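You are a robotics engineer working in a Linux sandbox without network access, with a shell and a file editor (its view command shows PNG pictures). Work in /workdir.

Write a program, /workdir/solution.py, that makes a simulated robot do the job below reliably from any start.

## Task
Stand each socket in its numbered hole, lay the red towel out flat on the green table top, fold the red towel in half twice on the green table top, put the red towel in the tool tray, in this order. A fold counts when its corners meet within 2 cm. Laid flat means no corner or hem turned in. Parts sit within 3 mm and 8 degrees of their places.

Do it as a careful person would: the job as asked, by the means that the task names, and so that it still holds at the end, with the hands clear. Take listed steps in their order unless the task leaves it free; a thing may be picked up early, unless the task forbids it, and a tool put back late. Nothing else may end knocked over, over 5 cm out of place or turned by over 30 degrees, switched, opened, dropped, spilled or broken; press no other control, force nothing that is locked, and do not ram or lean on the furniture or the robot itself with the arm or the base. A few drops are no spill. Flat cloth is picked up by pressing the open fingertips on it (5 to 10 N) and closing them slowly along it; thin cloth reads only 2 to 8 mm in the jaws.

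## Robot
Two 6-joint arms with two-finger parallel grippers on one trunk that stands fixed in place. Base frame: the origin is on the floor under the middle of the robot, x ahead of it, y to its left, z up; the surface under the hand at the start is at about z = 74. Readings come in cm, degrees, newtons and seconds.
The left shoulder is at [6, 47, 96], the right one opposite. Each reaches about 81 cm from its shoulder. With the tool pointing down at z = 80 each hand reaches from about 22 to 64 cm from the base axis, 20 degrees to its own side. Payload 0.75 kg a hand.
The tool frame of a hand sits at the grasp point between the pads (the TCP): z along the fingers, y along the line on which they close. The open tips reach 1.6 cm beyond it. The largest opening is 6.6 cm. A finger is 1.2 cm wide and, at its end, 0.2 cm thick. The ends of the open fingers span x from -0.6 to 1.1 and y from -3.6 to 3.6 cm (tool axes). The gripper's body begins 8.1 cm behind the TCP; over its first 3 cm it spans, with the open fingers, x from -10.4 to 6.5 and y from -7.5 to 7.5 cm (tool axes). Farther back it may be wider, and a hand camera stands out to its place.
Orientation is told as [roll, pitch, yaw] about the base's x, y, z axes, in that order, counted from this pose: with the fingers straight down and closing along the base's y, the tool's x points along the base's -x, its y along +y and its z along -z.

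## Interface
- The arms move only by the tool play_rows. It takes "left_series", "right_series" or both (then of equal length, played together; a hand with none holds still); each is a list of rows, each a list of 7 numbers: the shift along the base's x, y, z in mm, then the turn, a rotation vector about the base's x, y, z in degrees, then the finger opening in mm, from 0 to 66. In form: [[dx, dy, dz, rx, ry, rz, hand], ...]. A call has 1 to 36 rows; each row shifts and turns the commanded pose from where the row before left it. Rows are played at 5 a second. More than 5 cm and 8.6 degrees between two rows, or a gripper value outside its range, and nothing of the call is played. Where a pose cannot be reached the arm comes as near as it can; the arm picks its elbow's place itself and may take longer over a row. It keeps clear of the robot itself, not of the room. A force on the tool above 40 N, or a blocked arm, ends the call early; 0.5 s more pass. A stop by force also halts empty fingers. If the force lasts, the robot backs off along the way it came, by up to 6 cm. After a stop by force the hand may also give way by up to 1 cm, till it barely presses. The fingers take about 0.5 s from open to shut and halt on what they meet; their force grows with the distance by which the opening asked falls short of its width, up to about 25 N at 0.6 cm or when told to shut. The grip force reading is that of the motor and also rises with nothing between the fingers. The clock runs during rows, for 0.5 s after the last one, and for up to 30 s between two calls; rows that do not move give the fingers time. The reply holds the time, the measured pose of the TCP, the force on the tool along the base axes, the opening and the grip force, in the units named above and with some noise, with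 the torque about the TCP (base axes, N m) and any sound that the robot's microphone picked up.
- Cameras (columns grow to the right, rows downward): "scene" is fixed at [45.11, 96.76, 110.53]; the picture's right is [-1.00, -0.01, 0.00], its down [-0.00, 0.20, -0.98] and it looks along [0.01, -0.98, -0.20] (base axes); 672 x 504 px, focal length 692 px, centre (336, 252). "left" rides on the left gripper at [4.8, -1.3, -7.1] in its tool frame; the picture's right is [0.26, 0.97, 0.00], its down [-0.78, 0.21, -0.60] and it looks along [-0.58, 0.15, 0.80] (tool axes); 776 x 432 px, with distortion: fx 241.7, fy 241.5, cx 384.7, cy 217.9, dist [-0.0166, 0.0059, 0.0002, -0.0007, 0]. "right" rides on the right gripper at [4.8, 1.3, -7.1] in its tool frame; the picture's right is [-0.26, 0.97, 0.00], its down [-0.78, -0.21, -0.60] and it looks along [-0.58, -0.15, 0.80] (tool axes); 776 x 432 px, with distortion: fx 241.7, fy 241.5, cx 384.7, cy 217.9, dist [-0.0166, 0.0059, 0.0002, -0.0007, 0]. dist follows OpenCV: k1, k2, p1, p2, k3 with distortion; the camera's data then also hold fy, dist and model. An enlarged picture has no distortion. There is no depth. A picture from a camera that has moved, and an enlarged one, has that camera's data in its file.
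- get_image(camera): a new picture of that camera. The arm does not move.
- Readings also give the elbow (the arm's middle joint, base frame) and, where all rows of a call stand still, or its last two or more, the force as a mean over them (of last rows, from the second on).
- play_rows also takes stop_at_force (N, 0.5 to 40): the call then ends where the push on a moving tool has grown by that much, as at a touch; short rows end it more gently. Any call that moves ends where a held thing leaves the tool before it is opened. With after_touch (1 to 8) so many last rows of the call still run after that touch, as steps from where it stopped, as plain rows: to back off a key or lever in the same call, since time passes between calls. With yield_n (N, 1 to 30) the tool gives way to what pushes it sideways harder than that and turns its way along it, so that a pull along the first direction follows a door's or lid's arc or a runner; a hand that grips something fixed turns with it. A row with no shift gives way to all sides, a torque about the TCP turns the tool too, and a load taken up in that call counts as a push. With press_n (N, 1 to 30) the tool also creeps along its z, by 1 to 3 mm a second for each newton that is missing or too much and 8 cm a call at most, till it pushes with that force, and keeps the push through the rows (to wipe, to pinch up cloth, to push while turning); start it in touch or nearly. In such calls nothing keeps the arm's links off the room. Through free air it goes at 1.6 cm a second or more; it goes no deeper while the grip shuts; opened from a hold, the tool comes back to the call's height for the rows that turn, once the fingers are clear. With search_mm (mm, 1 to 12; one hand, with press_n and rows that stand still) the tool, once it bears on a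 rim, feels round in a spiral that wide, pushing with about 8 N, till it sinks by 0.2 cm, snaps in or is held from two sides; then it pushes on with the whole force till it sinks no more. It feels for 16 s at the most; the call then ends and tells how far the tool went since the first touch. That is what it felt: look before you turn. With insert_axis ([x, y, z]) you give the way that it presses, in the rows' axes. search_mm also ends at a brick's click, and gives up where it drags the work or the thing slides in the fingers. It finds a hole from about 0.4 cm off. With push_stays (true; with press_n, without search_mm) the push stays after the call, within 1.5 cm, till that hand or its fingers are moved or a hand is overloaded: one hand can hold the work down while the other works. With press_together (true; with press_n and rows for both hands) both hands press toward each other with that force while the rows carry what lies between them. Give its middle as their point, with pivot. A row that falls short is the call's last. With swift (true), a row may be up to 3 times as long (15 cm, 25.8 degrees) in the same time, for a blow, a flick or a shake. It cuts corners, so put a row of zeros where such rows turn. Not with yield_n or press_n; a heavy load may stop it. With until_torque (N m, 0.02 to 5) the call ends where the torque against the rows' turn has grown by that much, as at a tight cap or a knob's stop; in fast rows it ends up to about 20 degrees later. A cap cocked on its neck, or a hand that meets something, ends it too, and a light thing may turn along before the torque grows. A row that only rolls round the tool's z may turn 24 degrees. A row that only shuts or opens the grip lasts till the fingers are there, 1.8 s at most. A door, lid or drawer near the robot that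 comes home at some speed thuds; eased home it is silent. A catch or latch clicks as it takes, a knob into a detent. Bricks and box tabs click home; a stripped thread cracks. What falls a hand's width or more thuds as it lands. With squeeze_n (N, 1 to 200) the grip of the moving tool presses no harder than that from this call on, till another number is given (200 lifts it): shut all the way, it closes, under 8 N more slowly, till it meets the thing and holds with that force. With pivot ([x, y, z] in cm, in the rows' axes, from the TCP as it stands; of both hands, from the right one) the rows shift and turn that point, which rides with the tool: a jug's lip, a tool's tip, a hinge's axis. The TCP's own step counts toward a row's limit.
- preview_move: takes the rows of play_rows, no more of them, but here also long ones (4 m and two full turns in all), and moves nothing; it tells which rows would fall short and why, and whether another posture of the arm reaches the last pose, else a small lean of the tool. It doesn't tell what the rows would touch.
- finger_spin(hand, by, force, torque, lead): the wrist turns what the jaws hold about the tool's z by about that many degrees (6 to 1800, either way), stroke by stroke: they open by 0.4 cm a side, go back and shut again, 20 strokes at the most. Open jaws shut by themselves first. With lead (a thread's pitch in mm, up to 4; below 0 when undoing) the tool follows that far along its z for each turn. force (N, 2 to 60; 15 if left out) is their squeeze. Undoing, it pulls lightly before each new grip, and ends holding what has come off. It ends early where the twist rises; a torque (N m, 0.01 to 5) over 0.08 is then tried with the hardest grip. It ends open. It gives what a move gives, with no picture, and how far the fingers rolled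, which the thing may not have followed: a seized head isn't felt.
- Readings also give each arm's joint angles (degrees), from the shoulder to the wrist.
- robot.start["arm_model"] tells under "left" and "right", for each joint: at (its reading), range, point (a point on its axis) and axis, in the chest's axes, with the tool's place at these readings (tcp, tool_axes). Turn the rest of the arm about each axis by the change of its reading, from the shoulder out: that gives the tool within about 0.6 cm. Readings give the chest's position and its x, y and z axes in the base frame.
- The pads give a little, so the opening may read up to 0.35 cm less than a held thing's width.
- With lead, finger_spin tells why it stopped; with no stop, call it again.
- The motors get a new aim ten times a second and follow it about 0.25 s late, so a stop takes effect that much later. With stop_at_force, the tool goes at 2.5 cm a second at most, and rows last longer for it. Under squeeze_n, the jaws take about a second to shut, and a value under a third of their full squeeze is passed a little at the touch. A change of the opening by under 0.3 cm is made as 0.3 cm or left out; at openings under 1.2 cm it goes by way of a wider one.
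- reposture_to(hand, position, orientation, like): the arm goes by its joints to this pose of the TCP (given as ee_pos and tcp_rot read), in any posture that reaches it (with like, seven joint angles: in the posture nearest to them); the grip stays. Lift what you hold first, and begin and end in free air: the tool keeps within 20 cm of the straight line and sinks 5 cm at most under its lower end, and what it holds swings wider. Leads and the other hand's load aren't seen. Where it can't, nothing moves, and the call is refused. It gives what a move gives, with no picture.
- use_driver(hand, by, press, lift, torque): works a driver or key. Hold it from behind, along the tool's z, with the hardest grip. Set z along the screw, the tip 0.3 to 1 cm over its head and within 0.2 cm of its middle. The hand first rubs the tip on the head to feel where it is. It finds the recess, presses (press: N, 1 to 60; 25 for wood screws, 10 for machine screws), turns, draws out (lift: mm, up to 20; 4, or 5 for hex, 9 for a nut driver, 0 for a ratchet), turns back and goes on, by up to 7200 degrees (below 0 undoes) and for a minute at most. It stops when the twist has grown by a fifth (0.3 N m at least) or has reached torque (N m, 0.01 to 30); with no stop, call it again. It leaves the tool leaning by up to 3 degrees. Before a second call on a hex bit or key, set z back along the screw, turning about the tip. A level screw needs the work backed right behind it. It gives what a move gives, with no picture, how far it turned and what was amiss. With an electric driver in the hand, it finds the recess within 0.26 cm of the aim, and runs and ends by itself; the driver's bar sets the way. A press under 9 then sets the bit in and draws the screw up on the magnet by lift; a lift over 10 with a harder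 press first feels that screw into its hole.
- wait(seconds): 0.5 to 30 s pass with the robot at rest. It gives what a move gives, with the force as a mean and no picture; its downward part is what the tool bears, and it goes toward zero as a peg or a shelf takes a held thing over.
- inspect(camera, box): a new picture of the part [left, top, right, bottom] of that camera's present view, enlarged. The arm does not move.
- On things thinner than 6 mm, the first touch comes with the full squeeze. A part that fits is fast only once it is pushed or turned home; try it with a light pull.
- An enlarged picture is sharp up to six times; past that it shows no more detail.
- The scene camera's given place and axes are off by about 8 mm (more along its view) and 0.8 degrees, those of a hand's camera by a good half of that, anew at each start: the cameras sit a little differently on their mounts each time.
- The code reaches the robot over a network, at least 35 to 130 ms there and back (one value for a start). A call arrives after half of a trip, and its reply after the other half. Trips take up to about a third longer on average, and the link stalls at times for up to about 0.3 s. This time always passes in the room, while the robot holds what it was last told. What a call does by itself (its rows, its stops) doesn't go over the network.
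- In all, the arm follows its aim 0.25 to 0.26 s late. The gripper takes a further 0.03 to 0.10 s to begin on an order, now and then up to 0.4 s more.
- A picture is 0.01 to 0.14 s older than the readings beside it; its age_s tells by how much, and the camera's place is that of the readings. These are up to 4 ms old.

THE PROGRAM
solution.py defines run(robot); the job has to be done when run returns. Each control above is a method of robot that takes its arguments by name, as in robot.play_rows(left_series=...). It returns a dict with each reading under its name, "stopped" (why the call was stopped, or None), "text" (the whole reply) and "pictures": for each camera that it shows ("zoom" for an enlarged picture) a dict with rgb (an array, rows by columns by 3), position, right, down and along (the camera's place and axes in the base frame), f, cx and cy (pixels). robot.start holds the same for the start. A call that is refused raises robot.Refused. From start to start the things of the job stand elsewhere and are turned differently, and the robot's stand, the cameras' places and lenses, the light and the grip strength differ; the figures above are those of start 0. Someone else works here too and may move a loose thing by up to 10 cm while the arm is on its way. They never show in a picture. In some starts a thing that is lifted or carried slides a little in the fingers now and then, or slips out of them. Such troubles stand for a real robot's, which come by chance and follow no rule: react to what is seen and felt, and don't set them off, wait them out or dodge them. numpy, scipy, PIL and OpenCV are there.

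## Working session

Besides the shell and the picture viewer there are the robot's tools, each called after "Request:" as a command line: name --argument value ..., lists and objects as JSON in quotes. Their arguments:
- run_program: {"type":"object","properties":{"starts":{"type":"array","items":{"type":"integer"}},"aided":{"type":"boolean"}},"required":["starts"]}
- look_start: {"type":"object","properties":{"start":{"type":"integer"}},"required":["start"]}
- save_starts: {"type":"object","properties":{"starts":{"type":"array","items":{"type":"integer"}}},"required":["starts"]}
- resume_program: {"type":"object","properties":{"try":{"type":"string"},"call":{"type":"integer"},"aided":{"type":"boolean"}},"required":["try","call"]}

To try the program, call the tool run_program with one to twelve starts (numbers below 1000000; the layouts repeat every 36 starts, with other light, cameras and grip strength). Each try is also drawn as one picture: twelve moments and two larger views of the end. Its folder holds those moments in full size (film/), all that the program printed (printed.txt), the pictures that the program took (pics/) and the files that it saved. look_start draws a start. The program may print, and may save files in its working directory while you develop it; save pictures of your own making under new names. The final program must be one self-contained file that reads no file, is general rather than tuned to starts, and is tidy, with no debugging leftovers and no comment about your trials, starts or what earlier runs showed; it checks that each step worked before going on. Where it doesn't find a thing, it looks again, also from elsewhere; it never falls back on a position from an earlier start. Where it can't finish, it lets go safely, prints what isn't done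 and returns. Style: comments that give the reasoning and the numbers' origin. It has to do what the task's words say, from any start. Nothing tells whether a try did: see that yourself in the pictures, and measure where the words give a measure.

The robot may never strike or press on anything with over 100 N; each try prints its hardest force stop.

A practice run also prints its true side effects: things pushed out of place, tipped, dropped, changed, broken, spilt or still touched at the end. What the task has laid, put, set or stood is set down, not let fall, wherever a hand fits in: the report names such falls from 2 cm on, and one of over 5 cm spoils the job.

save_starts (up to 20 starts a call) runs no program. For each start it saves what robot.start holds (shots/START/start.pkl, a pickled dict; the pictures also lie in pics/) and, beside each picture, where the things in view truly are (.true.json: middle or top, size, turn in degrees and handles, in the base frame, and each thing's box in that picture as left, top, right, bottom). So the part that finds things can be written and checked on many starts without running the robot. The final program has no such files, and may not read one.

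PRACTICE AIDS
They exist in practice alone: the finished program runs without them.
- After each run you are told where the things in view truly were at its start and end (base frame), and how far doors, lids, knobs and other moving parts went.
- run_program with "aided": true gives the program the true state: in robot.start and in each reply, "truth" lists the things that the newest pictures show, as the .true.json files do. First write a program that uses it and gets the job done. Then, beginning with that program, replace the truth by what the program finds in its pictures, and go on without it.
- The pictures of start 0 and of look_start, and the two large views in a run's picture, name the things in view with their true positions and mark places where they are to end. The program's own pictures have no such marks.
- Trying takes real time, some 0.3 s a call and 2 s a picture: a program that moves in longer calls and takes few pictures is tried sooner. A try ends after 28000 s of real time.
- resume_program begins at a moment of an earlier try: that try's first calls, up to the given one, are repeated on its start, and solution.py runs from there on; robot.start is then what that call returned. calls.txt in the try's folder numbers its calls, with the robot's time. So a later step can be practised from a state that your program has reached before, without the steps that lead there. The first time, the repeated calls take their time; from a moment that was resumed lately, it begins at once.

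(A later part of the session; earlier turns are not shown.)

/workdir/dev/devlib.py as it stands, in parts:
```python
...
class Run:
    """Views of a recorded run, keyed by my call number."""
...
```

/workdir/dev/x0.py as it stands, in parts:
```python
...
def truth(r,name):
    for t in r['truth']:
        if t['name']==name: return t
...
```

```bash
cd /workdir/dev && wc -l p*.py && cat p4_towel.py | head -420
```

```text
   558 p1_core.py
   348 p2_vision.py
   602 p3_sockets.py
   587 p3_sockets_028.py
   598 p3_sockets_036.py
   602 p3_sockets_042.py
   820 p4_towel.py
   790 p4_towel_028.py
   817 p4_towel_036.py
   822 p4_towel_042.py
   826 p4_towel_050.py
    50 p5_main.py
  7420 total
from p3_sockets import *  # dev


# ---------------------------------------------------------------------------- seeing the towel

CLOTH = TABLE + 0.15                # the top of one flat layer
FLAT = np.array([29.3, 39.3])       # depth and width of the flat towel's outline, measured in pictures
CLOTH_PLAN = Plan((20, -64), (90, 46), 0.15)


def cloth_and_bare(view):
    """Which cells of the plan a view shows red, and which it shows as table, tray or block."""
    free, (hue, saturation, value) = unhidden(view), view.colours()
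    other = view.green() | ((hue > 24) & (saturation > 0.4) & (value > 0.15))
    return [(view.from_above(CLOTH_PLAN, CLOTH, np.float32(mask & free)) > 0.5) & view.sees(CLOTH_PLAN, TABLE, 1.6)
            for mask in (view.red(), other)]


def blurred(image, weight, cells):
    """An image's local mean over the cells that have weight."""
    weight = np.float32(weight)
    return cv2.GaussianBlur(image * weight, (0, 0), cells) / (cv2.GaussianBlur(weight, (0, 0), cells) + 1e-6)


def quadrilateral(line):
    """The corners where the four straight sides of a line meet, as [left, right][near, far]."""
    corners = cv2.boxPoints(cv2.minAreaRect(line.astype(np.float32))).astype(float)
    for within in (3.0, 1.2, 0.8):
        sides = []
        for a, b in zip(corners, np.roll(corners, -1, 0)):
            along, off = own(np.r_[(a + b) / 2, bearing(b - a)], line).T
            points = line[(np.abs(off) < within) & (np.abs(along) < 0.42 * norm(b - a))]
            fit = cv2.fitLine(np.float32(points if len(points) > 8 else [a, b]), cv2.DIST_L1, 0, 0.01, 0.01).ravel()
            sides.append(np.r_[left_of(fit[:2]), -left_of(fit[:2]) @ fit[2:]])
        meets = np.cross(np.roll(sides, 1, 0), sides)
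        corners = meets[:, :2] / (meets[:, 2:] + 1e-9)
    return np.array([side[np.argsort(side[:, 0])] for side in corners[np.argsort(-corners[:, 1])].reshape(2, 2, 2)])


class Tip:
    """A point of the outline that sticks out; oddness tells how unlike a free corner it looks."""

    def __init__(self, index, place, inward, oddness):
        self.index, self.place, self.inward, self.oddness = index, place, inward, oddness


class Outline:
    """The towel as it lies, or the part of it in a region of the plan. It covers what no view shows bare."""

    STEP = 0.25     # between the points of the line

    def __init__(self, views, region=True):
        plan = CLOTH_PLAN
        red, bare = zip(*map(cloth_and_bare, views))
        cloth = np.any(red, 0) & ~np.any(bare, 0) & region
        cloth = cv2.morphologyEx(np.uint8(cloth), cv2.MORPH_CLOSE, disc(2))
        contour = max(cv2.findContours(cloth, cv2.RETR_EXTERNAL, cv2.CHAIN_APPROX_NONE)[0], key=cv2.contourArea, default=None)
        self.area = 0 if contour is None else cv2.contourArea(contour) * plan.cell ** 2
        if self.area < 60:      # a third of the tightest heap
            raise Trouble("the towel was not found")
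        self.mask = cv2.drawContours(np.zeros_like(cloth), [contour], -1, 1, -1)
        self.middle = plan.points[self.mask > 0].mean(0)
        line = ndimage.gaussian_filter1d(plan.place(contour[:, 0, ::-1]), 1.0, axis=0, mode="wrap")
        line = np.r_[line, line[:1]]
        length = np.r_[0, np.cumsum(norm(np.diff(line, axis=0)))]
        self.line = np.stack([np.interp(np.arange(0, length[-1], self.STEP), length, each) for each in line.T], -1)
        self.corners = quadrilateral(self.line)
        outward, leftward = self.corners[:, 1] - self.corners[:, 0], self.corners[0] - self.corners[1]
        self.depths, self.widths = norm(outward), norm(leftward)
        self.outward, self.leftward = unit(outward.sum(0)), unit(leftward.sum(0))
        self.dent = norm(self.corners[:, :, None] - self.line).min(-1).max()
        self.ripple = self.shading(views, red)

    def shading(self, views, reds):
        """How much the brightness varies within a cm: by 1% on a flat layer, by 5 to 15% on folds."""
        inside, total, count = cv2.erode(self.mask, disc(3)) > 0, 0, 0
        for view, red in zip(views, reds):
            seen = inside & (cv2.erode(cv2.morphologyEx(np.uint8(red), cv2.MORPH_CLOSE, disc(6)), disc(2)) > 0)
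            light = np.log(view.from_above(CLOTH_PLAN, CLOTH).astype(np.float32).sum(2) + 15)
            total, count = total + seen * np.abs(blurred(light, seen, 1.5) - blurred(light, seen, 5)), count + seen
        return blurred(np.float32(total / np.maximum(count, 1)), count > 0, 7)

    def roughness(self, points):
        """About 0 on flat cloth and 2 on a bunch."""
        return np.log(CLOTH_PLAN.sample(self.ripple, points).mean() / 0.015 + 0.2)

    def bends(self, span):
        """At each point of the outline, the inner angle between chords of this length, and the way in."""
        steps = int(span / self.STEP)
        ahead, behind = (unit(np.roll(self.line, k, 0) - self.line) for k in (-steps, steps))
        angle = (bearing(behind.T) - bearing(ahead.T)) % (2 * np.pi)
        return angle / DEG, direction(bearing(ahead.T) + angle / 2).T

    def tips(self):
        """A free corner is square both close by and farther off, and lies flat."""
        (angle, inward), (wide, _) = self.bends(3.0), self.bends(6.0)
        return [Tip(i, self.line[i], inward[i], (min(abs(angle[i] - 95), 40) + min(abs(wide[i] - 92), 40)) / 40
                    + 0.3 * self.roughness(self.line[i] + np.outer(np.arange(1, 7), inward[i])))
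                for i in np.flatnonzero((angle == ndimage.minimum_filter1d(angle, 17, mode="wrap")) & (angle < 150))]

    def promise(self, a, b):
        """How likely two tips are to be the ends of one hem, as log odds: the outline between them
        is then flat, has no kinks and is as long as a side. Fitted to some 3000 pairs of tips."""
        count = len(self.line)
        first, last = min((a.index, b.index), (b.index, a.index), key=lambda ends: (ends[1] - ends[0]) % count)
        arc = (first + np.arange((last - first) % count + 1)) % count
        length, chord = norm(np.diff(self.line[np.r_[arc[::8], last]], axis=0)).sum(), norm(a.place - b.place)
        kinks = self.bends(3.0)[0][arc[10:-10]] - 180
        odds = (4.5 - a.oddness - b.oddness - 1.2 * self.roughness(self.line[arc]) - 0.4 * min(np.abs(FLAT - 0.8 - length).min(), 5)
                - 0.03 * min(np.abs(kinks).max(), 60) - 0.05 * max(kinks.max() - 40, 0) - 1.5 * max(chord - 41, 0))
        # Only a long hem leaves the towel lying crosswise, where there is room for all of it.
        return odds + np.interp(self.area, [800, 1000], [0, 2]) * (chord > 34)

    def measures(self, depth, width, dent):
        """Whether the outline is a full rectangle, with its sides along x and along y within these limits."""
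        return self.dent < dent and all(low < size < high for sizes, (low, high) in
                                        ((self.depths, depth), (self.widths, width)) for size in sizes)

    def is_flat(self, slack=0.4):
        """Square corners show a dent of 0.6 to 0.9, as the picture rounds them. One that is turned in
        by a step of the weave shows 1.3, and a turned hem takes more than 1 off a side."""
        return (self.area > (0.986 - 0.04 * slack) * FLAT.prod()
                and self.measures((28.55 - slack, 31), (38.55 - slack, 41), 0.92 + slack))

    def is_strip(self, slack=0.0):
        """Layers that miss each other by 2 cm make the outline 1 cm deeper across the fold; along
        it, they make it 1 to 2 cm wider and notch its corners."""
        return self.measures((13.8 - slack, 15.45 + slack), (38.2 - 2 * slack, 40.35 + slack), 1.3 + slack)

    def is_quarter(self, slack=0.0):
        """Likewise for the second fold, whose bend takes up 0.2 of the width."""
        return self.measures((13.3 - slack, 16.2 + slack), (18.2 - slack, 20.5 + slack), 1.5 + slack)

    def is_doubled(self):
        """A neat rectangle of little more than half the towel's area has two layers or more."""
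        return (0.92 * self.depths.mean() * self.widths.mean() < self.area < 0.58 * FLAT.prod()
                and max(self.dent, np.ptp(self.depths), np.ptp(self.widths)) < 2.5)

    def side(self, facing):
        """The two ends and the outward normal of the side that faces most nearly this way."""
        sides = [(self.corners[:, 1], self.outward), (self.corners[:, 0], -self.outward),
                 (self.corners[0], self.leftward), (self.corners[1], -self.leftward)]
        return max(sides, key=lambda side: side[1] @ facing)

    def has_moved(self, view):
        """Whether a later view shows bare table well inside the outline."""
        return (cloth_and_bare(view)[1] & (cv2.erode(self.mask, disc(6)) > 0)).sum() * CLOTH_PLAN.cell ** 2 > 6


# ---------------------------------------------------------------------------- grips on cloth

MIDDLE = 1.0                # y on which the towel is worked, clear of the tray and the block
HAND_GAP = 3.5              # the robot itself stops hands that are within 1.3 by hand_gap()
# How wide the jaws start: at a corner as wide as they can, which holds best. The cloth bends
# in steps of about 2.1, so for a fold they start just wide enough for a ridge of one step a side.
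CORNER_PINCH, FOLD_PINCH = 6.3, 5.0
OVERHANG = 2.8              # an end that reaches this far over the rim stands clear of the tray's floor
RAMP = 0.6                  # the length that cloth loses by rising to the rim
BODY = 15.0                 # the x up to which the robot's own body stops a hand near the table
HOLDS = 0.1                 # one layer reads 0.17 in the jaws, and none reads 0
FIRM = 15.0                 # N; the full squeeze reads 20 to 33


def tipped(tip, axes):
    """The pose that has the fingertips at tip."""
    return tip - TIP * axes[:, 2], axes


def shifted(pose, shift):
    return pose[0] + shift, pose[1]


def reaching(arm, tip, heading, tilt):
    """A pose in free air with the fingertips at tip. The hand has this heading and tilt, and then
    leans away from the shoulder, or swings toward the arm's own line, as little as it must."""
    tip = np.array(tip, float)
    radial = arm.radial(tip)
    out, poses = at_height(left_of(direction(radial)), 0), []
    for lean, swing in sorted(itertools.product(np.arange(-30, 71, 2.5) * DEG, np.arange(0, 61, 15) * DEG),
                              key=lambda turns: abs(turns[0]) + 1.5 * turns[1]):
        poses.append(tipped(tip, turn(-lean * out) @ hand_axes(heading + swing * np.sign(wrap(radial - heading)), tilt)))
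        if arm.margin(poses[-1]) > 3 * DEG:
            return poses[-1]
    return max(poses, key=arm.margin)


def reaching_look(arm, place, roll):
    """A pose for looking down from a place, leaning out as little as it must."""
    poses = [looking(arm, place, tilt, roll) for tilt in range(-5, 65, 5)]
    return next((pose for pose in poses if arm.margin(pose) > 8 * DEG), poses[-1])


class Grip:
    """A pinch, the fingertips width apart either side of place. gather is the way that the hand goes
    as the jaws close: the finger toward the towel's bulk then stands still. roll lowers the other one."""

    def __init__(self, arm, place, heading, tilt, width, gather, roll=0.0, cost=0.0):
        self.arm, self.place, self.heading, self.tilt = arm, place, heading, tilt
        self.width, self.gather, self.roll, self.cost = width, gather, roll, cost

    def way(self):
        """The way in space that the hand goes as the jaws close, with the lower fingertip on the table."""
        return at_height(self.gather, -np.sin(self.roll) * self.width / 2)

    def pose(self, height, gathered=0.0):
        """The pose with the lower fingertip at this height."""
        axes = turn(self.roll * np.cross(at_height(unit(self.gather), 0), UP)) @ hand_axes(self.heading, self.tilt)
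        return tipped(at_height(self.place, TABLE + height - self.way()[2]) + gathered * self.way(), axes)

    def margin(self):
        return min(self.arm.margin(self.pose(*at)) for at in ((-1.8, 0), (-1.8, 1), (4, 1)))

    def holding_at(self, place, height, spin=0.0):
        return reaching(self.arm, at_height(place, TABLE + height), self.heading + spin, self.tilt)

    def turned(self, spin):
        return Grip(self.arm, self.place, self.heading + spin, self.tilt, self.width, about_z(spin)[:2, :2] @ self.gather)

    def undoing(self, place):
        """The grip that undoes this one at a place. It starts a little toward the bulk, which lays
        the corner outward, and is tilted, or else swung, as little as the reach needs."""
        radial, grips = self.arm.radial(place), []
        for share, tilt in itertools.product(np.linspace(1, 0, 9), sorted(np.arange(0, 36, 5) * DEG, key=lambda t: abs(t - self.tilt))):
            heading = radial + share * wrap(self.heading - radial)
            grips.append(Grip(self.arm, place + 0.6 * self.gather, heading, tilt, self.width, -1.9 * self.gather))
            if grips[-1].margin() > 0:
                return grips[-1]
        return max(grips, key=Grip.margin)


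class Rim:
    """The tray's left rim. Places near it are told by how far they lie into the tray, and how far
    aside from the rim's middle, away from the robot."""

    def __init__(self, tray):
        ways = direction(tray[2] + np.arange(4) * np.pi / 2).T
        self.inward, self.length = ways[ways[:, 1].argmin()], TRAY_SIZE[ways[:, 1].argmin() % 2]
        self.middle = tray[:2] - self.length / 2 * self.inward
        self.heading = bearing(left_of(self.inward))

    def at(self, along, aside=0.0):
        return self.middle + along * self.inward + aside * left_of(self.inward)

    def own(self, points):
        return own(np.r_[self.middle, bearing(self.inward)], points)

    def scoop(self, along, aside, height, opening, roll=45 * DEG):
        """The pose of a hand that leans back over the tray by roll, with its lower fingertip at this place."""
        axes = about_z(self.heading) @ turn([roll, 0, 0]) @ hand_axes(0)
        return tipped(at_height(self.at(along, aside), TABLE + height) + opening / 2 * axes[:, 1], axes)


class Hands:
    """Pinching, carrying and laying cloth, with one hand or both."""

    def __init__(self, rig, tray, block):
        self.rig, self.tray, self.block = rig, tray, block

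    # ------------------------------------------------------------ choosing grips

    def unobstructed(self, grip):
        """Whether a grip keeps off the table's edge, the robot's body, the wall, the tray's rim and the block."""
        points = hand_points(grip.pose(0), grip.width)
        near = ((np.abs(beyond(self.tray, TRAY_SIZE, points)) < 1.5) & (points[:, 2] < TRAY_RIM + 1)
                | (beyond(self.block, BLOCK_SIZE, points) < 1.5) & (points[:, 2] < BLOCK_TOP + SOCKET_HEIGHT))
        return (points[:2, 0].min() > self.rig.front + 0.5 and points[:, 0].min() > BODY
                and self.rig.wall_gap(grip.pose(0)) > 1 and not near.any())

    def grips_at(self, arm, place, across, width, gather=0.0, roll=0.0, cost=0.0, least_tilt=0.0):
        """The grips that an arm can take at a place, closing along the angle across; the best come first."""
        found = []
        for side in (-1, 1):
            swing = wrap(across + side * np.pi / 2 - arm.radial(place))
            for tilt in np.arange(least_tilt, 36 * DEG, 5 * DEG) if abs(swing) < 120 * DEG else ():
                grip = Grip(arm, place, arm.radial(place) + swing, tilt, width, gather * direction(across),
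                            roll, cost + 0.5 * tilt + 0.2 * abs(swing))
                if grip.margin() > 0 and self.unobstructed(grip):
                    found.append(grip)
                    break
        return sorted(found, key=lambda grip: grip.cost)

    def corner_grips(self, arm, tip, least_tilt=0.0):
        """Grips with the outer finger just inside a corner, best closing along its diagonal: a ridge
        along a hem would tuck the whole hem in."""
        found = []
        for off in np.arange(-45, 46, 15) * DEG:
            across = bearing(tip.inward) + off
            place = tip.place + 1.7 * tip.inward + CORNER_PINCH / 2 * direction(across)
            found += self.grips_at(arm, place, across, CORNER_PINCH, CORNER_PINCH / 2, cost=2 * abs(off), least_tilt=least_tilt)
        return sorted(found, key=lambda grip: grip.cost)

    def edge_grips(self, arm, edge, normal, width, roll, depth):
        """The best grip, if any, whose outer finger starts 0.7 off an edge and meets the other one depth inside it."""
        inset = width / 2 * np.cos(roll) - 0.7
        return self.grips_at(arm, edge - inset * normal, bearing(-normal), width, depth - inset, roll)[:1]

    def pair(self, choices, end):
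        """The best two grips that the hands can take together, carry side by side and undo at x = end,
        keeping apart. choices(arm, least_tilt) gives a hand's grips; tilting parts the hands' backs."""
        rig = self.rig
        pairs = [two for tilt in (0, 20 * DEG, 30 * DEG) for two in itertools.product(*[choices(arm, tilt) for arm in rig.arms])]
        for a, b in sorted(pairs, key=lambda two: two[0].cost + two[1].cost):
            line = a.place + a.gather - b.place - b.gather
            spin, half = wrap(np.pi / 2 - bearing(line)), max(norm(line) - 1, 16) / 2
            side_by_side = [(grip.turned(spin), MIDDLE + grip.arm.side * half) for grip in (a, b)]

            def key_poses():
                yield [grip.pose(0, 1) for grip in (a, b)]
                yield from zip(*[grip.arm.by_joints(grip.pose(6)) for grip in (a, b)])
                for x, height in ((rig.front - 3, 20), (45, 20), (65, 25), (end, 3)):
                    yield [grip.holding_at((x, y), height) for grip, y in side_by_side]
                yield [grip.undoing(np.array([end, y])).pose(0) for grip, y in side_by_side]

            if (all(-150 * DEG < grip.arm.side * grip.heading < 70 * DEG for grip, _ in side_by_side)
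                    and all(rig.hand_gap(*two) > HAND_GAP for two in key_poses())):
                return [a, b]
        return None

    # ------------------------------------------------------------ taking hold and letting go

    def holding(self, grips):
        return all(grip.arm.opening > HOLDS for grip in grips)

    def hover(self, grips, outline):
        """Bring the open hands over their grips; True if the towel still lies as it did."""
        rig, arms = self.rig, [grip.arm for grip in grips]
        ways = {arm: arm.by_joints(looking(arm, (36, 32 * arm.side, 100))) for arm in rig.arms}
        ways.update({grip.arm: grip.arm.by_joints(grip.holding_at(grip.place, 9)) for grip in grips})
        rig.move(ways, speed=20, openings={grip.arm: grip.width for grip in grips}, rest=1)
        there = all(norm(grip.arm.tip()[:2] - grip.place) < 2.5 for grip in grips)
        moved = any(outline.has_moved(rig.look(arm)) for arm in arms)
        if moved or not there: note('HOVER', there, moved)  # dev
        return there and not moved

    def press_down(self, grips, force):
        """Press the fingertips on the table; gives how far each hand is held back. The shoulder is a
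        spring, of 19000 / reach^2 N for each cm. It alone is aimed lower, so the jaws stay level."""
        depths = {grip.arm: force * norm(grip.place - grip.arm.shoulder[:2]) ** 2 / 19000 for grip in grips}
        self.rig.move({grip.arm: [grip.arm.dipped(grip.pose(0.2 + 0.8 * np.sin(grip.tilt)), depths[grip.arm])] for grip in grips},
                      speed=3, rest=1)
        return depths

    def ease_off(self, depths, height):
        """Take the pressure off, and rise by height."""
        self.rig.move({arm: [shifted(arm.dipped(arm.pose(), -depth), height * UP)] for arm, depth in depths.items()}, speed=5)

    def slide_jaws(self, grips, openings):
        """Take the jaws through openings, while the hands go their gathering way in step with them."""
        shares = np.abs(np.subtract(openings, grips[0].arm.asked)) / grips[0].width
        self.rig.play({grip.arm: grip.arm.rows([shifted(grip.arm.pose(), share * grip.way()) for share in shares])
                       for grip in grips}, {grip.arm: openings for grip in grips})

    def pinch(self, grips, force):
        """Press the open fingertips on the cloth and close them along it; True if all hold."""
        rig = self.rig
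        rig.move({grip.arm: [grip.pose(3)] for grip in grips}, speed=8)
        rig.move({grip.arm: [grip.pose(1.2)] for grip in grips}, speed=5)
        depths = self.press_down(grips, force)
        for grip in grips:  # dev
            grip.log = dict(arm=grip.arm.name, call=CLOCK[1], tilt=round(grip.tilt / DEG), short=depths[grip.arm], off=grip.arm.tip() - at_height(grip.place, TABLE), heading=grip.heading, place=grip.place, before=tw(None), press=force, gather=grip.gather)  # dev
        self.slide_jaws(grips, [*np.linspace(grips[0].width, 1.4, 7)[1:], 0.0, 0.0])
        for grip in grips: grip.log.update(shut=grip.arm.opening, shuttip=grip.arm.tip(), shutc=tw(None))  # dev
        self.ease_off(depths, 0.3)
        for grip in grips: grip.log.update(tries=[(grip.arm.opening, grip.arm.squeeze)], eased=grip.arm.tip())  # dev
        # Jaws that the table's friction has halted keep a weak squeeze until they are told to shut anew.
        for slack in (0.1, 0.4, 0.4):
            weak = [grip.arm for grip in grips if grip.arm.squeeze < FIRM and self.holding([grip])]
            if weak:
                rig.jaws({arm: [max(arm.opening + slack, 0.35), 0.0, 0.0] for arm in weak})
                for grip in grips: grip.arm in weak and grip.log['tries'].append((grip.arm.opening, grip.arm.squeeze))  # dev
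        for grip in grips: grip.log.update(lifted=grip.arm.opening, corners=tw(None))  # dev
        note('pinch', *[(g.log['arm'], int(g.heading / DEG), g.log['tilt'], g.log['shut'], g.log['lifted'], g.arm.squeeze) for g in grips], force, *[g.log['tries'] for g in grips]); tw('pinched')  # dev
        for grip in grips: keep('grip' + grip.arm.name, grip.log)  # dev
        return self.holding(grips)

    def unpinch(self, grips):
        """Undo the pinches: press on the table and open the jaws along it, which draws each ridge flat."""
        grips = [grip.undoing(grip.arm.tip()[:2]) for grip in grips]
        self.rig.move({grip.arm: [grip.pose(0.8)] for grip in grips}, speed=5)
        depths = self.press_down(grips, 4.0)
        tw('pressed')  # dev
        self.slide_jaws(grips, [*np.linspace(1.0, grips[0].width, 6), grips[0].width])
        tw('opened')  # dev
        self.ease_off(depths, 4)
        self.lift_off(grips)

    def let_go(self, grips):
        """Open the jaws where they are: a fold's ridge is to stay."""
        self.rig.jaws({grip.arm: [2.0, 4.0] for grip in grips})
        self.rig.move({grip.arm: [shifted(grip.arm.pose(), 4 * UP)] for grip in grips}, speed=5)
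        self.lift_off(grips)

    def lift_off(self, grips):
        tw('left')  # dev
        self.rig.move({grip.arm: [grip.holding_at(grip.arm.tip(), 12)] for grip in grips}, speed=15)

    def give_up(self, grips):
        """Lower whatever the hands still hold to the table, well inside its edge, and let go."""
        rig, held = self.rig, [grip for grip in grips if self.holding([grip])]
        low = max(grip.arm.tip()[2] for grip in grips) < TABLE + 8
        if len(held) == 1 and not low:
            return self.trail(held[0])
        if held and not low:
            self.carry(held, [[grip.holding_at((np.clip(grip.arm.tip()[0], rig.front + 14, 54), grip.arm.tip()[1]), height)
                               for height in (8, 2.5)] for grip in held], speed=10)
        if held:
            self.unpinch(held)
        self.lift_off(grips)

    # ------------------------------------------------------------ carrying and laying

    def carry(self, grips, ways, **options):
        """Take the grips along their ways ([pose, ...] for each); True if the towel came along."""
        return self.rig.move({grip.arm: way for grip, way in zip(grips, ways)}, **options) and self.holding(grips)

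    def lay(self, grips, ends, toward, stops):
        """Take the grips through stops, each a way short of their ends and a height."""
        def through(stops, **options):
            return self.carry(grips, [[grip.holding_at(end - short * toward, height) for short, height in stops]
                                      for grip, end in zip(grips, ends)], **options)
```

```bash
cd /workdir/dev && sed -n 420,830p p4_towel.py; cat p5_main.py; cat e22.py; cat hooks.py
```

```text
                                      for grip, end in zip(grips, ends)], **options)

        # The hands' lean changes along the way, so it is worked out anew for every 5 cm.
        way = np.concatenate([np.linspace(a, b, 2 + int(norm(np.subtract(b, a)) / 5))[1:] for a, b in zip(stops, stops[1:-1])])
        held = through(stops[:1], speed=12, rest=3)
        tw('hanging')  # dev
        held = held and through(way, speed=9) and through(stops[-1:], speed=4)
        tw('down')  # dev
        return held

    def drag_over_edge(self, grips, ends, hanging, height):
        """Let the cloth hang down past the table's near edge and drag it up over that edge: its hem
        never has to land on end, and what still hangs keeps the rest taut."""
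        run = np.mean(ends, 0)[0] - self.rig.front + 3.5
        return self.lay(grips, ends, np.array([1, 0]),
                        [(run, hanging + 2.5), (run, hanging - 5), (run - 5, hanging - 6), (2, height + 1.2), (0, height)])

    def touch_down(self, grips, ends, toward, hanging, run, height):
        """Land the hem at a flat angle, so that it trails, and lay the rest behind the hands. Where the
        run is shorter than the cloth, a step back half way takes up the rest in a soft pleat."""
        pleat = max(hanging + 4 - run, 0) / 2
        half = (run - 7 - pleat) / 2
        return self.lay(grips, ends, toward,
                        [(run, hanging + 2), (run - 7, hanging - 2.5), (half, (hanging + pleat) / 2),
                         (half + pleat, (hanging - pleat) / 2), (2, height + 1.2), (0, height)])

    def trail(self, grip):
        """Let the towel hang from one hand and draw it out across the table, so that its corners part."""
        arm, other = grip.arm, next(arm for arm in self.rig.arms if arm is not grip.arm)
        note('TRAIL', arm.name)  # dev
        self.rig.go(other, *other.by_joints(looking(other, (36, 38 * other.side, 104))), speed=20, opening=FULL_OPEN)
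        grip = grip.turned(wrap(-0.25 * np.pi * arm.side - grip.heading))
        self.carry([grip], [[grip.holding_at(arm.tip(), 30)]], speed=14)
        if self.lay([grip], [np.array([43, MIDDLE + 22 * arm.side])], np.array([0, arm.side]), [(30, 32), (2, 4), (0, 2.5)]):
            self.unpinch([grip])
        else:
            self.let_go([grip])

    def stretch(self, grips):
        """Part the hands until the cloth between them holds them back, then slacken it; gives their distance.
        Free arms keep step within 0.2; a lag of 0.8 is about 3 N."""
        rig, lag, width = self.rig, 0, 0

        def part(by):
            before = norm(rig.left.tip() - rig.right.tip())
            rig.move({arm: [shifted(arm.pose(), [0, arm.side * by / 2, 0])] for arm in rig.arms}, speed=4, rest=1)
            return before, norm(rig.left.tip() - rig.right.tip())

        while lag < 0.8 and width < 46 and self.holding(grips):
            before, width = part(2.0)
            lag = max(lag + 1.9 - (width - before), 0)
        return part(-lag - 1.0)[1]


# ---------------------------------------------------------------------------- the towel

class Towel(Hands):
    """Lays the towel flat, folds it twice and puts it in the tray."""

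    def __init__(self, rig, tray, block):
        super().__init__(rig, tray, block)
        self.outline = None
        self.missed = np.zeros((0, 2))      # tips at which a pinch has failed since the towel last moved
        self.drags = 0                      # one-handed drags in a row
        self.turned = 0.0                   # by how much the spreadings have turned the towel
        self.uses = np.zeros(4)             # how much each hem has been held of late
        self.taut = False                   # whether the last spreading ended with a drag over the table's edge
        self.peels = 0                      # tries at opening a folded towel
        self.rounds = 0                     # moves of the towel in all

    def look(self, near=MIDDLE):
        """See the towel from four places, which between them leave nothing hidden by the fingers.
        If it is not where it was expected (y = near), look again where it is, or to both sides."""
        rig, sides = self.rig, [-22, 20, MIDDLE]
        for _ in range(5):
            views = []
            for x, y, roll in ((43, 16, 30), (38, 15, -30)):
                poses = {arm: reaching_look(arm, (x, near + arm.side * y, 105), arm.side * roll) for arm in rig.arms}
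                for arm in rig.arms:
                    rig.unwind(arm, poses[arm])
                rig.move({arm: arm.by_joints(poses[arm]) for arm in rig.arms}, speed=20, rest=2,
                         openings=dict.fromkeys(rig.arms, FULL_OPEN))
                views += [rig.look(arm) for arm in rig.arms]
            try:
                self.outline = Outline(views)
            except Trouble:
                if not sides:
                    raise
                near = sides.pop(0)
                continue
            o = self.outline; keep('outline', (o.line, 4)); note('OUTLINE area', int(o.area), 'middle', o.middle, o.depths, o.widths, o.dent, 0 if o.is_flat() else 1 if o.is_strip() else 2 if o.is_quarter() else None); tw('seen')  # dev
            if abs(np.clip(self.outline.middle[1], -22, 20) - near) < 13:
                return
            near = np.clip(self.outline.middle[1], -22, 20)

    # ------------------------------------------------------------ laying out

    def hem(self, a, b):
        """Which of the towel's four hems two tips would be the ends of, told by the way they face."""
        across = left_of(a.place - b.place)
        return round((bearing(across * np.sign(across @ (a.inward + b.inward))) - self.turned) / (np.pi / 2)) % 4

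    def promise(self, a, b):
        """A hem's promise, less for tips that were missed, and for a hem that has been held of late:
        what one way of laying has left turned in, only another way brings out."""
        misses = sum((norm(self.missed - tip.place) < 4).sum() for tip in (a, b))
        return self.outline.promise(a, b) - 0.8 * misses - 2.5 * self.uses[self.hem(a, b)]

    def far_end(self, hanging):
        """The x at which hands that lay outward end: the hem then lies on the table, if they reach so far."""
        return min(self.rig.front + 3 + hanging, 59)

    def spreading_grips(self, a, b):
        """Grips for two tips, and whether the towel is then laid outward: it keeps the same side up,
        as turning it over would turn the held hem back."""
        for left, right in sorted([(a, b), (b, a)], key=lambda two: two[1].place[1] - two[0].place[1]):
            outward = (left.inward + right.inward) @ left_of(left.place - right.place) > 0
            grips = unit(left.place - right.place)[1] > -0.4 and self.pair(
                lambda arm, tilt: self.corner_grips(arm, left if arm is self.rig.left else right, tilt),
                self.far_end(28) if outward else self.rig.front + 9)
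            if grips:
                return grips, outward
        return None

    def spread(self, grips, outward, hem):
        """Lift the towel by two pinches, stretch it between them and lay it down."""
        rig = self.rig
        line, centre = (rig.left.tip() - rig.right.tip())[:2], (rig.left.tip() + rig.right.tip())[:2] / 2
        spin, width = wrap(np.pi / 2 - bearing(line)), max(norm(line) - 1.0, 16)

        def rising(grip, share):
            half = (norm(line) + share * (width - norm(line))) / 2 * direction(bearing(line) + share * spin)
            place = centre + share * ((42 if outward else 50, MIDDLE) - centre) + grip.arm.side * half
            return grip.holding_at(place, 4 + 22 * np.sqrt(share), share * spin)

        note('spread', outward, int(spin / DEG), *[int((g.heading + spin) / DEG) for g in grips])  # dev
        if not self.carry(grips, [[rising(grip, share) for share in (0, 0.1, 0.4, 0.7, 1)] for grip in grips], speed=12):
            return self.give_up(grips)
        grips = [grip.turned(spin) for grip in grips]
        width = self.stretch(grips)
        inset = 1.2 + 2 * np.mean([np.abs(grip.gather) for grip in grips], axis=0)
        long_hem = width + 2 * inset[1] > FLAT.mean()
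        note('eased', width, width + 2 * inset[1], rig.left.opening, rig.right.opening); tw('taut')  # dev
        hanging = FLAT[0 if long_hem else 1] - inset[0]
        end = self.far_end(hanging) if outward else rig.front + 4 + inset[0]
        ends = [np.array([end, MIDDLE + grip.arm.side * width / 2]) for grip in grips]
        if not self.holding(grips):
            laid = False
        elif outward and long_hem:
            laid = self.drag_over_edge(grips, ends, hanging, 2.5)
        else:
            laid = self.touch_down(grips, ends, np.array([1 if outward else -1, 0]), hanging,
                                   end - rig.front if outward else 70 - 0.4 * max(hanging - 26, 0) - end, 2.5)
        if not laid:
            return self.give_up(grips)
        self.uses = 0.6 * self.uses + np.eye(4)[hem]
        self.turned, self.taut = np.pi * outward - hem * np.pi / 2, outward and long_hem
        self.unpinch(grips)

    def drag(self, grip, shift):
        """Drag the towel over the table by one pinch."""
        out = grip.place + shift - grip.arm.shoulder[:2]
        end = grip.arm.shoulder[:2] + unit(out) * min(norm(out), 63)
        end = np.maximum(end, [self.rig.front + 8, -24])
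        note('DRAG', grip.arm.name, grip.place, end, label(grip.place - 1.5 * grip.gather))  # dev
        self.carry([grip], [[grip.holding_at(grip.arm.tip(), 4), grip.holding_at(end, 4), grip.holding_at(end, 2.5)]], speed=12)
        self.give_up([grip])

    def take(self, grips, tips):
        """Pinch at these tips; True if all hold. A miss is undone and remembered."""
        if self.hover(grips, self.outline):
            if self.pinch(grips, 6.0):
                self.missed, self.taut = np.zeros((0, 2)), False
                return True
            tips = [tip for tip, grip in zip(tips, grips) if not self.holding([grip])]
            self.unpinch(grips)
        self.missed = np.r_[self.missed, [tip.place for tip in tips]]
        return False

    def open_further(self):
        """One step toward a flat towel. Hung up by the two ends of any hem, it falls open. If the
        best hems are out of reach, they are dragged nearer; with no hem at all, it is trailed."""
        outline, tips = self.outline, self.outline.tips()
        pairs = sorted(((self.promise(a, b), a, b) for a, b in itertools.combinations(tips, 2) if norm(a.place - b.place) > 16),
                       key=lambda pair: -pair[0])
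        shift = (45, MIDDLE) - np.mean([outline.middle, *[(a.place + b.place) / 2 for _, a, b in pairs[:1]]], axis=0)
        may_drag = norm(shift) > 5 and self.drags < 2
        for promise, a, b in pairs:
            if may_drag and promise < pairs[0][0] - 1.2:
                break
            chosen = self.spreading_grips(a, b)
            if chosen:
                note('CHOSEN', promise, *[x for t in (a, b) for x in (t.place, t.oddness, label(t.place))], 'best', pairs[0][0], 'hem', self.hem(a, b), self.uses)  # dev
                self.drags = 0
                if self.take(chosen[0], sorted((a, b), key=lambda tip: norm(tip.place - chosen[0][0].place))):
                    self.spread(*chosen, self.hem(a, b))
                return
        # A drag pulls the foremost tip, as cloth cannot be pushed; a trail takes the likeliest corner.
        lead = unit(shift) / 6 * may_drag
        for tip in sorted(tips, key=lambda tip: tip.oddness - tip.place @ lead + (norm(self.missed - tip.place) < 4).sum()):
            grips = sorted((grip for arm in self.rig.arms for grip in self.corner_grips(arm, tip)),
                           key=lambda grip: grip.cost + max(norm(grip.place + shift - grip.arm.shoulder[:2]) - 63, 0) / 5)[:1]
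            if grips:
                self.drags = self.drags + 1 if may_drag else 0
                if self.take(grips, [tip]):
                    self.uses = np.zeros(4)
                    if may_drag:
                        self.drag(grips[0], shift)
                    else:
                        self.trail(grips[0])
                return
        raise Trouble("the towel lies out of reach")

    def peel(self):
        """Open a folded towel. A pinch would take all its layers, so the upper one is caught by its
        edge, next to a corner. The sides are tried in turn, first those that folding leaves open."""
        for facing in np.roll([(0, -1), (0, 1), (-1, 0), (1, 0)], -self.peels, axis=0):
            self.peels += 1
            ends, normal = self.outline.side(facing)
            edge = ends[0] + 3 * unit(ends[1] - ends[0])
            for arm in sorted(self.rig.arms, key=lambda arm: norm(edge - arm.shoulder[:2])):
                grips = self.edge_grips(arm, edge, normal, 4.8, 0.0, 4.0)
                if grips:
                    note('PEEL', arm.name, facing, edge)  # dev
                    if self.hover(grips, self.outline):
                        self.pinch(grips, 4.0)
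                        self.uses = np.zeros(4)
                        return self.trail(grips[0]) if self.holding(grips) else self.unpinch(grips)
                    return None
        return self.open_further()

    # ------------------------------------------------------------ folding

    def fold_lengthwise(self):
        """The first fold: each hand pinches one end of the long middle line. Lifted by that ridge, the
        towel falls in half by itself; nothing has to be aimed at a corner, and no corner is creased.
        It is laid on the table in line with the tray, with its right end just over the rim."""
        rig, outline, rim = self.rig, self.outline, Rim(self.tray)
        hanging = (FLAT[0] - FOLD_PINCH) / 2
        grips = self.pair(lambda arm, tilt: self.grips_at(
            arm, outline.corners[int(arm is rig.right)].mean(0) - arm.side * 1.8 * outline.leftward,
            bearing(outline.outward), FOLD_PINCH, least_tilt=tilt), rim.middle[0])
        note('FOLD1', bool(grips))  # dev
        if not grips:
            return self.open_further()
        if not self.hover(grips, outline):
            return None
        if not self.pinch(grips, 7.0):
            return self.unpinch(grips)
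        width = norm(rig.left.tip() - rig.right.tip())
        lifted = self.carry(grips, [[grip.holding_at(grip.arm.tip(), hanging + 5)] for grip in grips], speed=8, rest=1)
        tw('up')  # dev
        grips = [grip.turned(rim.heading - bearing(outline.outward)) for grip in grips]
        # The strip's middle line comes to lie 4.6 behind the fingertips.
        right = rim.at(OVERHANG + RAMP - (FLAT[1] - width) / 2, 4.6)
        ends = [right - width * rim.inward, right]
        if (lifted and self.drag_over_edge(grips, ends, hanging, 4.0)
                and self.carry(grips[:1], [[grips[0].holding_at(ends[0], 2.2)]], speed=4)):
            return self.let_go(grips)
        return self.give_up(grips)

    def take_at_rim(self, rim):
        """Take the middle of the end that lies over the rim. The lower finger goes in under it, so the
        jaws close on all its layers; gives the place aside on the rim and the length in the jaws."""
        rig, arm, width = self.rig, self.rig.right, 5.0
        over, aside = rim.own(self.outline.side(rim.inward)[0].mean(0))
        note('RIM over', over, 'aside', aside)  # dev
        rig.move({rig.left: rig.left.by_joints(looking(rig.left, (36, 32, 100))),
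                  arm: arm.by_joints(rim.scoop(over + 1.8, aside, 8, width))}, speed=20, openings={arm: width}, rest=1)
        if self.outline.has_moved(rig.look(arm)):
            return None
        rig.go(arm, rim.scoop(over + 1.8, aside, 3, width), rim.scoop(over + 1.8, aside, 0.8, width), speed=6, rest=1)
        rig.go(arm, rim.scoop(1.1, aside, 0.8, width), rim.scoop(0.8, aside, 2.2, width), speed=4, rest=1)
        note('UNDER', rim.own(arm.tip()), arm.tip()[2]); rig.look(arm); tw('under')  # dev
        openings = [3.5, 2.0, 0.5, 0.0, 0.0, 0.0]
        rig.play({arm: arm.rows([rim.scoop(0.8, aside, 2.4, opening) for opening in openings])}, {arm: openings})
        note('TAKEN', rim.own(arm.tip()), arm.tip()[2], arm.opening, arm.squeeze); rig.look(arm); tw('taken')  # dev
        return (aside, over - rim.own(arm.tip())[0]) if arm.opening > HOLDS else None

    def fold_crosswise(self):
        """The second fold. The right hand lifts the strip by its right end and lays it out to the left,
        till the other end just lies over the rim; then it brings its own end back onto that one, on an
        arc flat enough to leave the lower half at rest."""
        rig, arm, rim = self.rig, self.rig.right, Rim(self.tray)
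        taken = self.take_at_rim(rim)
        if not taken:
            return None
        aside, held = taken
        length = FLAT[1] - held
        grip = Grip(arm, rim.at(0, aside), rim.heading, 0.0, 0.0, np.zeros(2))

        def at(along, height):
            return grip.holding_at(rim.at(along, aside), height)

        far = OVERHANG - 0.5 + RAMP + 0.5 - length
        self.carry([grip], [[rim.scoop(0, aside, 6, 0), at(-4, 20), at(-8, length + 4), at(9, length + 4)]], speed=12, rest=4)
        tw('hanging'); rig.look(rig.left)  # dev
        self.carry([grip], [[at(2, length - 2.5), at(far / 2, length / 2), at(far + 3, 4.5), at(far, 2.5)]], speed=9, rest=1)
        note('LAID', rim.own(arm.tip()), arm.tip()[2], far); tw('laid')  # dev
        start, end = rim.own(arm.tip())[0], OVERHANG - 0.5 + 1.2 - held
        radius = (end - start) / 2
        self.carry([grip], [[at(start + share * (end - start), height) for share, height in ((0.08, 9), (0.25, 0.65 * radius), (0.5, 0.85 * radius))]], speed=8)
        rig.look(arm); tw('top')  # dev
        self.carry([grip], [[rim.scoop(start + share * (end - start), aside, height, 0, roll * DEG)
                             for share, height, roll in ((0.75, 0.55 * radius + 1.5, 25), (0.9, 7, 40), (0.97, 4.6, 45))]], speed=8)
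        self.carry([grip], [[rim.scoop(end, aside, 3.0, 0)]], speed=4, rest=1)
        note('ARC', rim.own(arm.tip()), arm.tip()[2], end); tw('down')  # dev
        openings = [1.5, 3.0, 3.0]
        rig.play({arm: arm.rows([rim.scoop(end, aside, 3.0, opening) for opening in openings])}, {arm: openings})
        rig.go(arm, rim.scoop(end + 3.5, aside, 3.0, 3.0), rim.scoop(end + 5, aside, 10, 3.0), speed=6)
        tw('left')  # dev

    # ------------------------------------------------------------ into the tray

    def stow(self):
        """Take the folded towel by its four hems and draw it in over the rim; True if it has come so far.
        The jaws keep the hems together: drawn by its bend, the towel would unroll by a step of the weave."""
        rig, arm, rim = self.rig, self.rig.right, Rim(self.tray)
        taken = self.take_at_rim(rim)
        if not taken:
            return False
        aside, held = taken
        # The towel lies in the tray's middle, or as near to it as the wall lets the hand come.
        end = min((rim.length + 19.5) / 2 - held, rim.middle[1] - rig.wall - 9.5)
        roll = min(np.arcsin((rim.at(end)[1] - rig.wall - 8.5) / 16), 30 * DEG)
        rig.go(arm, rim.scoop(3, aside, 4, 0), rim.scoop(end / 2, aside / 2, 3.6, 0, 30 * DEG), rim.scoop(end - 2, 0, 2.6, 0, roll),
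               rim.scoop(end, 0, 1.4, 0, roll), speed=7, rest=1)
        note('STOWED', arm.tip(), arm.opening, roll / DEG); tw('down')  # dev
        rig.jaws({arm: [1.5, 3.0]})
        rig.go(arm, shifted(arm.pose(), at_height(0.8 * rim.inward, 2.5)), shifted(arm.pose(), 10 * UP), speed=6)
        tw('left')  # dev
        return True

    def look_at_tray(self):
        """Find the tray anew; gives the towel's outline if it is in sight there."""
        views = tray_views(self.rig, self.tray)
        tray = find_tray(views)
        if tray is None:
            raise Trouble("the tray was not found")
        self.tray = tray
        try:
            return Outline(views)
        except Trouble:
            return None

    # ------------------------------------------------------------ the three steps

    def count_round(self):
        self.rounds += 1
        if CLOCK[0] > self.limit: raise Trouble('time')  # dev
        if self.rounds > 60:
            raise Trouble("the towel does not come to lie as it should")

    def lay_flat(self):
        """Open the towel until it lies flat. A drag over the table's edge leaves it the smoothest, so
        that is to be the last move. The picture's measures are themselves uncertain by some mm, so
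        the limits widen a little each time that the towel only just misses them."""
        near_misses, self.peels = 0, 0
        while not (self.outline.is_flat(min(0.1 * max(near_misses - 2, 0), 0.4)) and (self.taut or near_misses > 2)):
            self.count_round()
            near_misses += self.outline.is_flat()
            if self.outline.is_doubled():
                self.peel()
            else:
                self.open_further()
            self.look()
        note('FLAT')  # dev

    def fold_twice(self, slack):
        """Fold the flat towel twice; True if both folds have come out right."""
        self.look_at_tray()
        while self.outline.is_flat():
            self.count_round()
            self.fold_lengthwise()
            self.look(-18)
            meet('fold1')  # dev
        folded = self.outline.is_strip(slack)
        while folded and self.outline.is_strip(slack + 0.7):
            self.count_round()
            self.fold_crosswise()
            self.look(-22)
            meet('fold2')  # dev
        return folded and self.outline.is_quarter(slack)

    def put_away(self):
        """Put the folded towel in the tray; True if it lies there, still folded."""
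        while True:
            self.count_round()
            if self.stow():
                seen = self.look_at_tray()
                meet('stow')  # dev
                if seen: note('OUTLINE area', int(seen.area), 'middle', seen.middle, seen.depths, seen.widths, seen.dent, 'beyond', beyond(self.tray, TRAY_SIZE, seen.line).max(), 2 if seen.is_quarter() else None)  # dev
                # Seen from aside, a towel that lies raised on the tray's floor looks up to 1 larger.
                if seen and beyond(self.tray, TRAY_SIZE, seen.line).max() < 0.5 and seen.is_quarter(1.0):
                    return True
                self.look(-22)
                return False
            self.look(-22)
            meet('stow')  # dev
            if not self.outline.is_quarter(0.5):
                return False
from p4_towel import *  # dev


# ---------------------------------------------------------------------------- the whole job

STEPS = ("stand the sockets in their holes", "lay the towel out flat", "fold the towel twice", "put the towel in the tray")


def work(rig):
    """Do the job, and yield how many of its steps stand done whenever that changes.
    A fold that has gone wrong is opened again, and the towel is begun anew."""
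    sockets = Sockets(rig, survey(rig))
    sockets.run()
    note('SOCKETS DONE astray', sockets.home - sockets.block[:2])  # dev
    towel = Towel(rig, sockets.tray, sockets.block)
    towel.limit = CLOCK[0] + LIMIT  # dev
    yield 1
    towel.look(-14)
    for attempt in itertools.count():
        towel.lay_flat()
        yield 2
        if towel.fold_twice(slack=0.1 * attempt):
            yield 3
            if towel.put_away():
                yield 4
                return
        yield 1


def stand_clear(rig):
    """Set down whatever a hand still holds, open both hands and lift them away."""
    for arm in rig.arms:
        if arm.asked < HOLDS < arm.opening:
            rig.go(arm, shifted(arm.pose(), (TABLE + 1 - arm.tip()[2]) * UP), speed=2.5, stop_at_force=12)
            rig.jaws({arm: [min(arm.opening + 2, FULL_OPEN)] * 2})
    rig.move({arm: [shifted(arm.pose(), max(TABLE + 12 - arm.tip()[2], 0) * UP)] for arm in rig.arms})
    rig.move({arm: arm.by_joints(looking(arm, (36, 30 * arm.side, 102))) for arm in rig.arms},
             openings=dict.fromkeys(rig.arms, FULL_OPEN))


def run(robot):
    rig, done = Rig(robot), 0
    try:
        for done in work(rig):
            pass
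        print("Done: the sockets stand in their holes, and the towel lies folded in the tray.")
    except (Trouble, robot.Refused) as trouble:
        print("Stopped: %s. Not done: %s." % (trouble, "; ".join(STEPS[done:])))
    finally:
        stand_clear(rig)

LIMIT = 750
whole = run
def job(robot):
    keep('start', robot.start)
    whole(robot)
run = harness(job)
from p1_core import *  # dev

import pickle, time, os, sys, traceback
np.set_printoptions(precision=2, suppress=True, linewidth=220)
LOG = []; T0 = time.time(); CLOCK = [0.0, 0]; TRUTH = {}
def note(*a):
    a = ['%.2f' % x if isinstance(x, (float, np.floating)) else x for x in a]
    with open('notes.txt', 'a') as f: print('[c%d t%.0f w%.0f]' % (CLOCK[1], CLOCK[0], time.time() - T0), *a, file=f)
class Recorder:
    def __init__(s, robot):
        s.robot = robot; s.start = robot.start; s.Refused = robot.Refused; s.last = robot.start
        LOG.append(('start', {}, robot.start))
        for t in robot.start.get('truth', []): TRUTH[t['name']] = t
    def __getattr__(s, name):
        def call(**k):
            r = getattr(s.robot, name)(**k); CLOCK[1] += 1
            if 't' in r: CLOCK[0] = r['t']
            if 'left_ee_pos' in r: s.last = r
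            for t in r.get('truth', []): TRUTH[t['name']] = t
            q = dict(r)
            if r.get('pictures'): q['pictures'] = {c: {d: e for d, e in p.items() if d != 'rgb'} for c, p in r['pictures'].items()}
            LOG.append((name, k, q))
            if r.get('stopped'): note('STOPPED', r['stopped'])
            for key in r:
                if 'out of reach' in key or 'sound' in key: note('KEY', key, r[key])
            return r
        return call
def tw(tag):
    t = TRUTH.get('red towel')
    if not t: return None
    if tag: note(tag, *[(k, v) if k not in ('own_corners', 'lies_open', 'top_z') else v for k, v in t.items() if k not in ('name', 'box', 'corners', 'centre')])
    return np.array(t['own_corners'])
STATE = {}
def keep(tag, thing):
    STATE[(CLOCK[1], tag)] = pickle.dumps(thing)
def dump():
    pickle.dump(LOG, open('log.pkl', 'wb')); pickle.dump(STATE, open('state.pkl', 'wb'))
def harness(job):
    def run(robot):
        try: job(Recorder(robot))
        except Exception: note(traceback.format_exc()); print(traceback.format_exc()[-600:])
        dump(); print('calls', CLOCK[1], 't', CLOCK[0], 'wall %.0f' % (time.time() - T0))
    return run
def label(place):
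    c = tw(None)
    if c is None: return None
    d = np.linalg.norm(c[:, :2] - place, axis=1)
    return int(d.argmin()) if d.min() < 2.5 else None
def meet(tag):
    c = tw(None)
    if c is None: return
    z = c[:, 2]; c = c[:, :2]
    note('MEET', tag, 'a', c[0] - c[1], c[3] - c[2], 'b', c[0] - c[3], c[1] - c[2], 'max', np.linalg.norm(c[:, None] - c, axis=-1).max(), 'z', z)
```

```bash
cd /workdir/dev && python3 mkres.py 042_start143:190 && python3 - <<'E'
from devlib import *
r=Run('042_start143')
for k in r.truth[190]:
    if 'tray' in k or 'block' in k or 'holder' in k: print(k, {a:b for a,b in r.truth[190][k].items() if a!='box'})
print(list(r.truth[190].keys()))
E
grep -n "c18[0-9] \|c19[0-3] " ../runs/042_start143/notes.txt | cut -c1-200; grep -n "tray" p3_sockets.py | head -30
```

```text
042_start143:190 188 279.6 [[29.1, -17.9, 74.1], [58.3, -17.2, 74.5], [58.1, 21.9, 74.1], [28.7, 20.8, 74.1]]
socket block {'name': 'socket block', 'centre': [70.2, -40.8, 75.3], 'size': [24.0, 6.2, 2.6], 'yaw': -78.0, 'tilt': 0, 'foot_top_z': [74.0, 76.6]}
tray {'name': 'tray', 'top': [43.3, -46.0, 74.4], 'size': [27.9, 21.9], 'yaw': -180.0}
tool tray {'name': 'tool tray', 'centre': [43.3, -46.0, 75.1], 'size': [28.5, 22.5, 2.2], 'yaw': -180.0, 'tilt': 0, 'foot_top_z': [74.0, 76.2]}
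['socket block', 'thirteen millimetre socket', 'seventeen millimetre socket', 'nineteen millimetre socket', 'twenty-two millimetre socket', 'twenty-seven millimetre socket', 'red towel', 'green table top', 'tray', 'tool tray', 'folded blue t-shirt']
100:[c181 t268 w608] pressed 76.60 [[29.1, -18.9, 74.1], [53.7, -13.2, 74.1], [51.9, 17.5, 74.1], [27.5, 20.1, 74.1]] 0.90
101:[c182 t270 w615] opened 74.70 [[29.0, -18.0, 74.1], [58.4, -16.9, 74.5], [57.8, 22.5, 74.1], [28.6, 20.6, 74.1]] 1.00
102:[c183 t272 w620] left 74.60 [[29.1, -17.9, 74.1], [58.3, -17.2, 74.5], [58.1, 21.9, 74.1], [28.7, 20.8, 74.1]] 0.98
103:[c190 t280 w633] OUTLINE area 1150 middle [43.6   1.16] [29.33 28.9 ] [39.22 39.77] 0.49 0
104:[c190 t280 w633] seen 74.60 [[29.1, -17.9, 74.1], [58.3, -17.2, 74.5], [58.1, 21.9, 74.1], [28.7, 20.8, 74.1]] 0.98
105:[c190 t280 w633] FLAT
51:def tray_views(rig, tray):
52:    """Three views of where the tray was last seen, or else of the table's right end."""
53:    middle = np.array([42, rig.wall + 17]) if tray is None else tray[:2]
72:TURN_OVER = np.array([-32, 44]) * DEG       # the tilts at which bracket and camera still clear the tray's rim
99:        self.tray, self.standing = None, {}
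101:        self.read_tray(views[:3])
108:    def in_tray(self, places):
109:        return self.tray is not None and beyond(self.tray, TRAY_SIZE, places) < 0
112:        return TRAY_FLOOR if self.in_tray(place) else TABLE
115:        """Where a socket may have got to: the tray and the table, but not what the block hides."""
119:    def read_tray(self, views, strays=False):
121:        tray = find_tray(views)
122:        self.tray = self.tray if tray is None else tray
123:        found = find_sockets(views, lambda place: self.in_tray(place) or (
124:            strays and self.open_ground(place) and beyond(self.block, BLOCK_SIZE, place) > 2))
128:        note('tray', self.tray, 'standing', self.standing, 'found', *found)  # dev
194:        """The gaps that the shifted block leaves to wall and tray, and the area of towel in its way."""
197:        return (edge[:, 1].min() - self.rig.wall, beyond(self.tray, TRAY_SIZE, edge).min(),
213:        must, it pushes the towel aside, or nudges the tray by up to 3 of the 5 cm allowed."""
218:                gap, tray_gap, cloth = self.clearance(shift)
219:                if gap < least or tray_gap < -3:
225:                        + 1.5 * max(1.5 - tray_gap, 0) + 0.6 * np.sqrt(cloth) + 0.1 * norm(shift) + 0.2 * max(twist - 15, 0))
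486:        return (place[0] > self.rig.front + 5 and abs(beyond(self.tray, TRAY_SIZE, place)) > 3.5
520:        spots = [(self.tray[:2] + radius * way, arm.radial(place) + swing * DEG)
528:                rim = np.abs(beyond(self.tray, TRAY_SIZE - 0.3, points[:2])).min()
548:        views = tray_views(rig, self.tray)
552:        self.read_tray(views, strays=True)
553:        if index in self.standing or self.tray is None:
```

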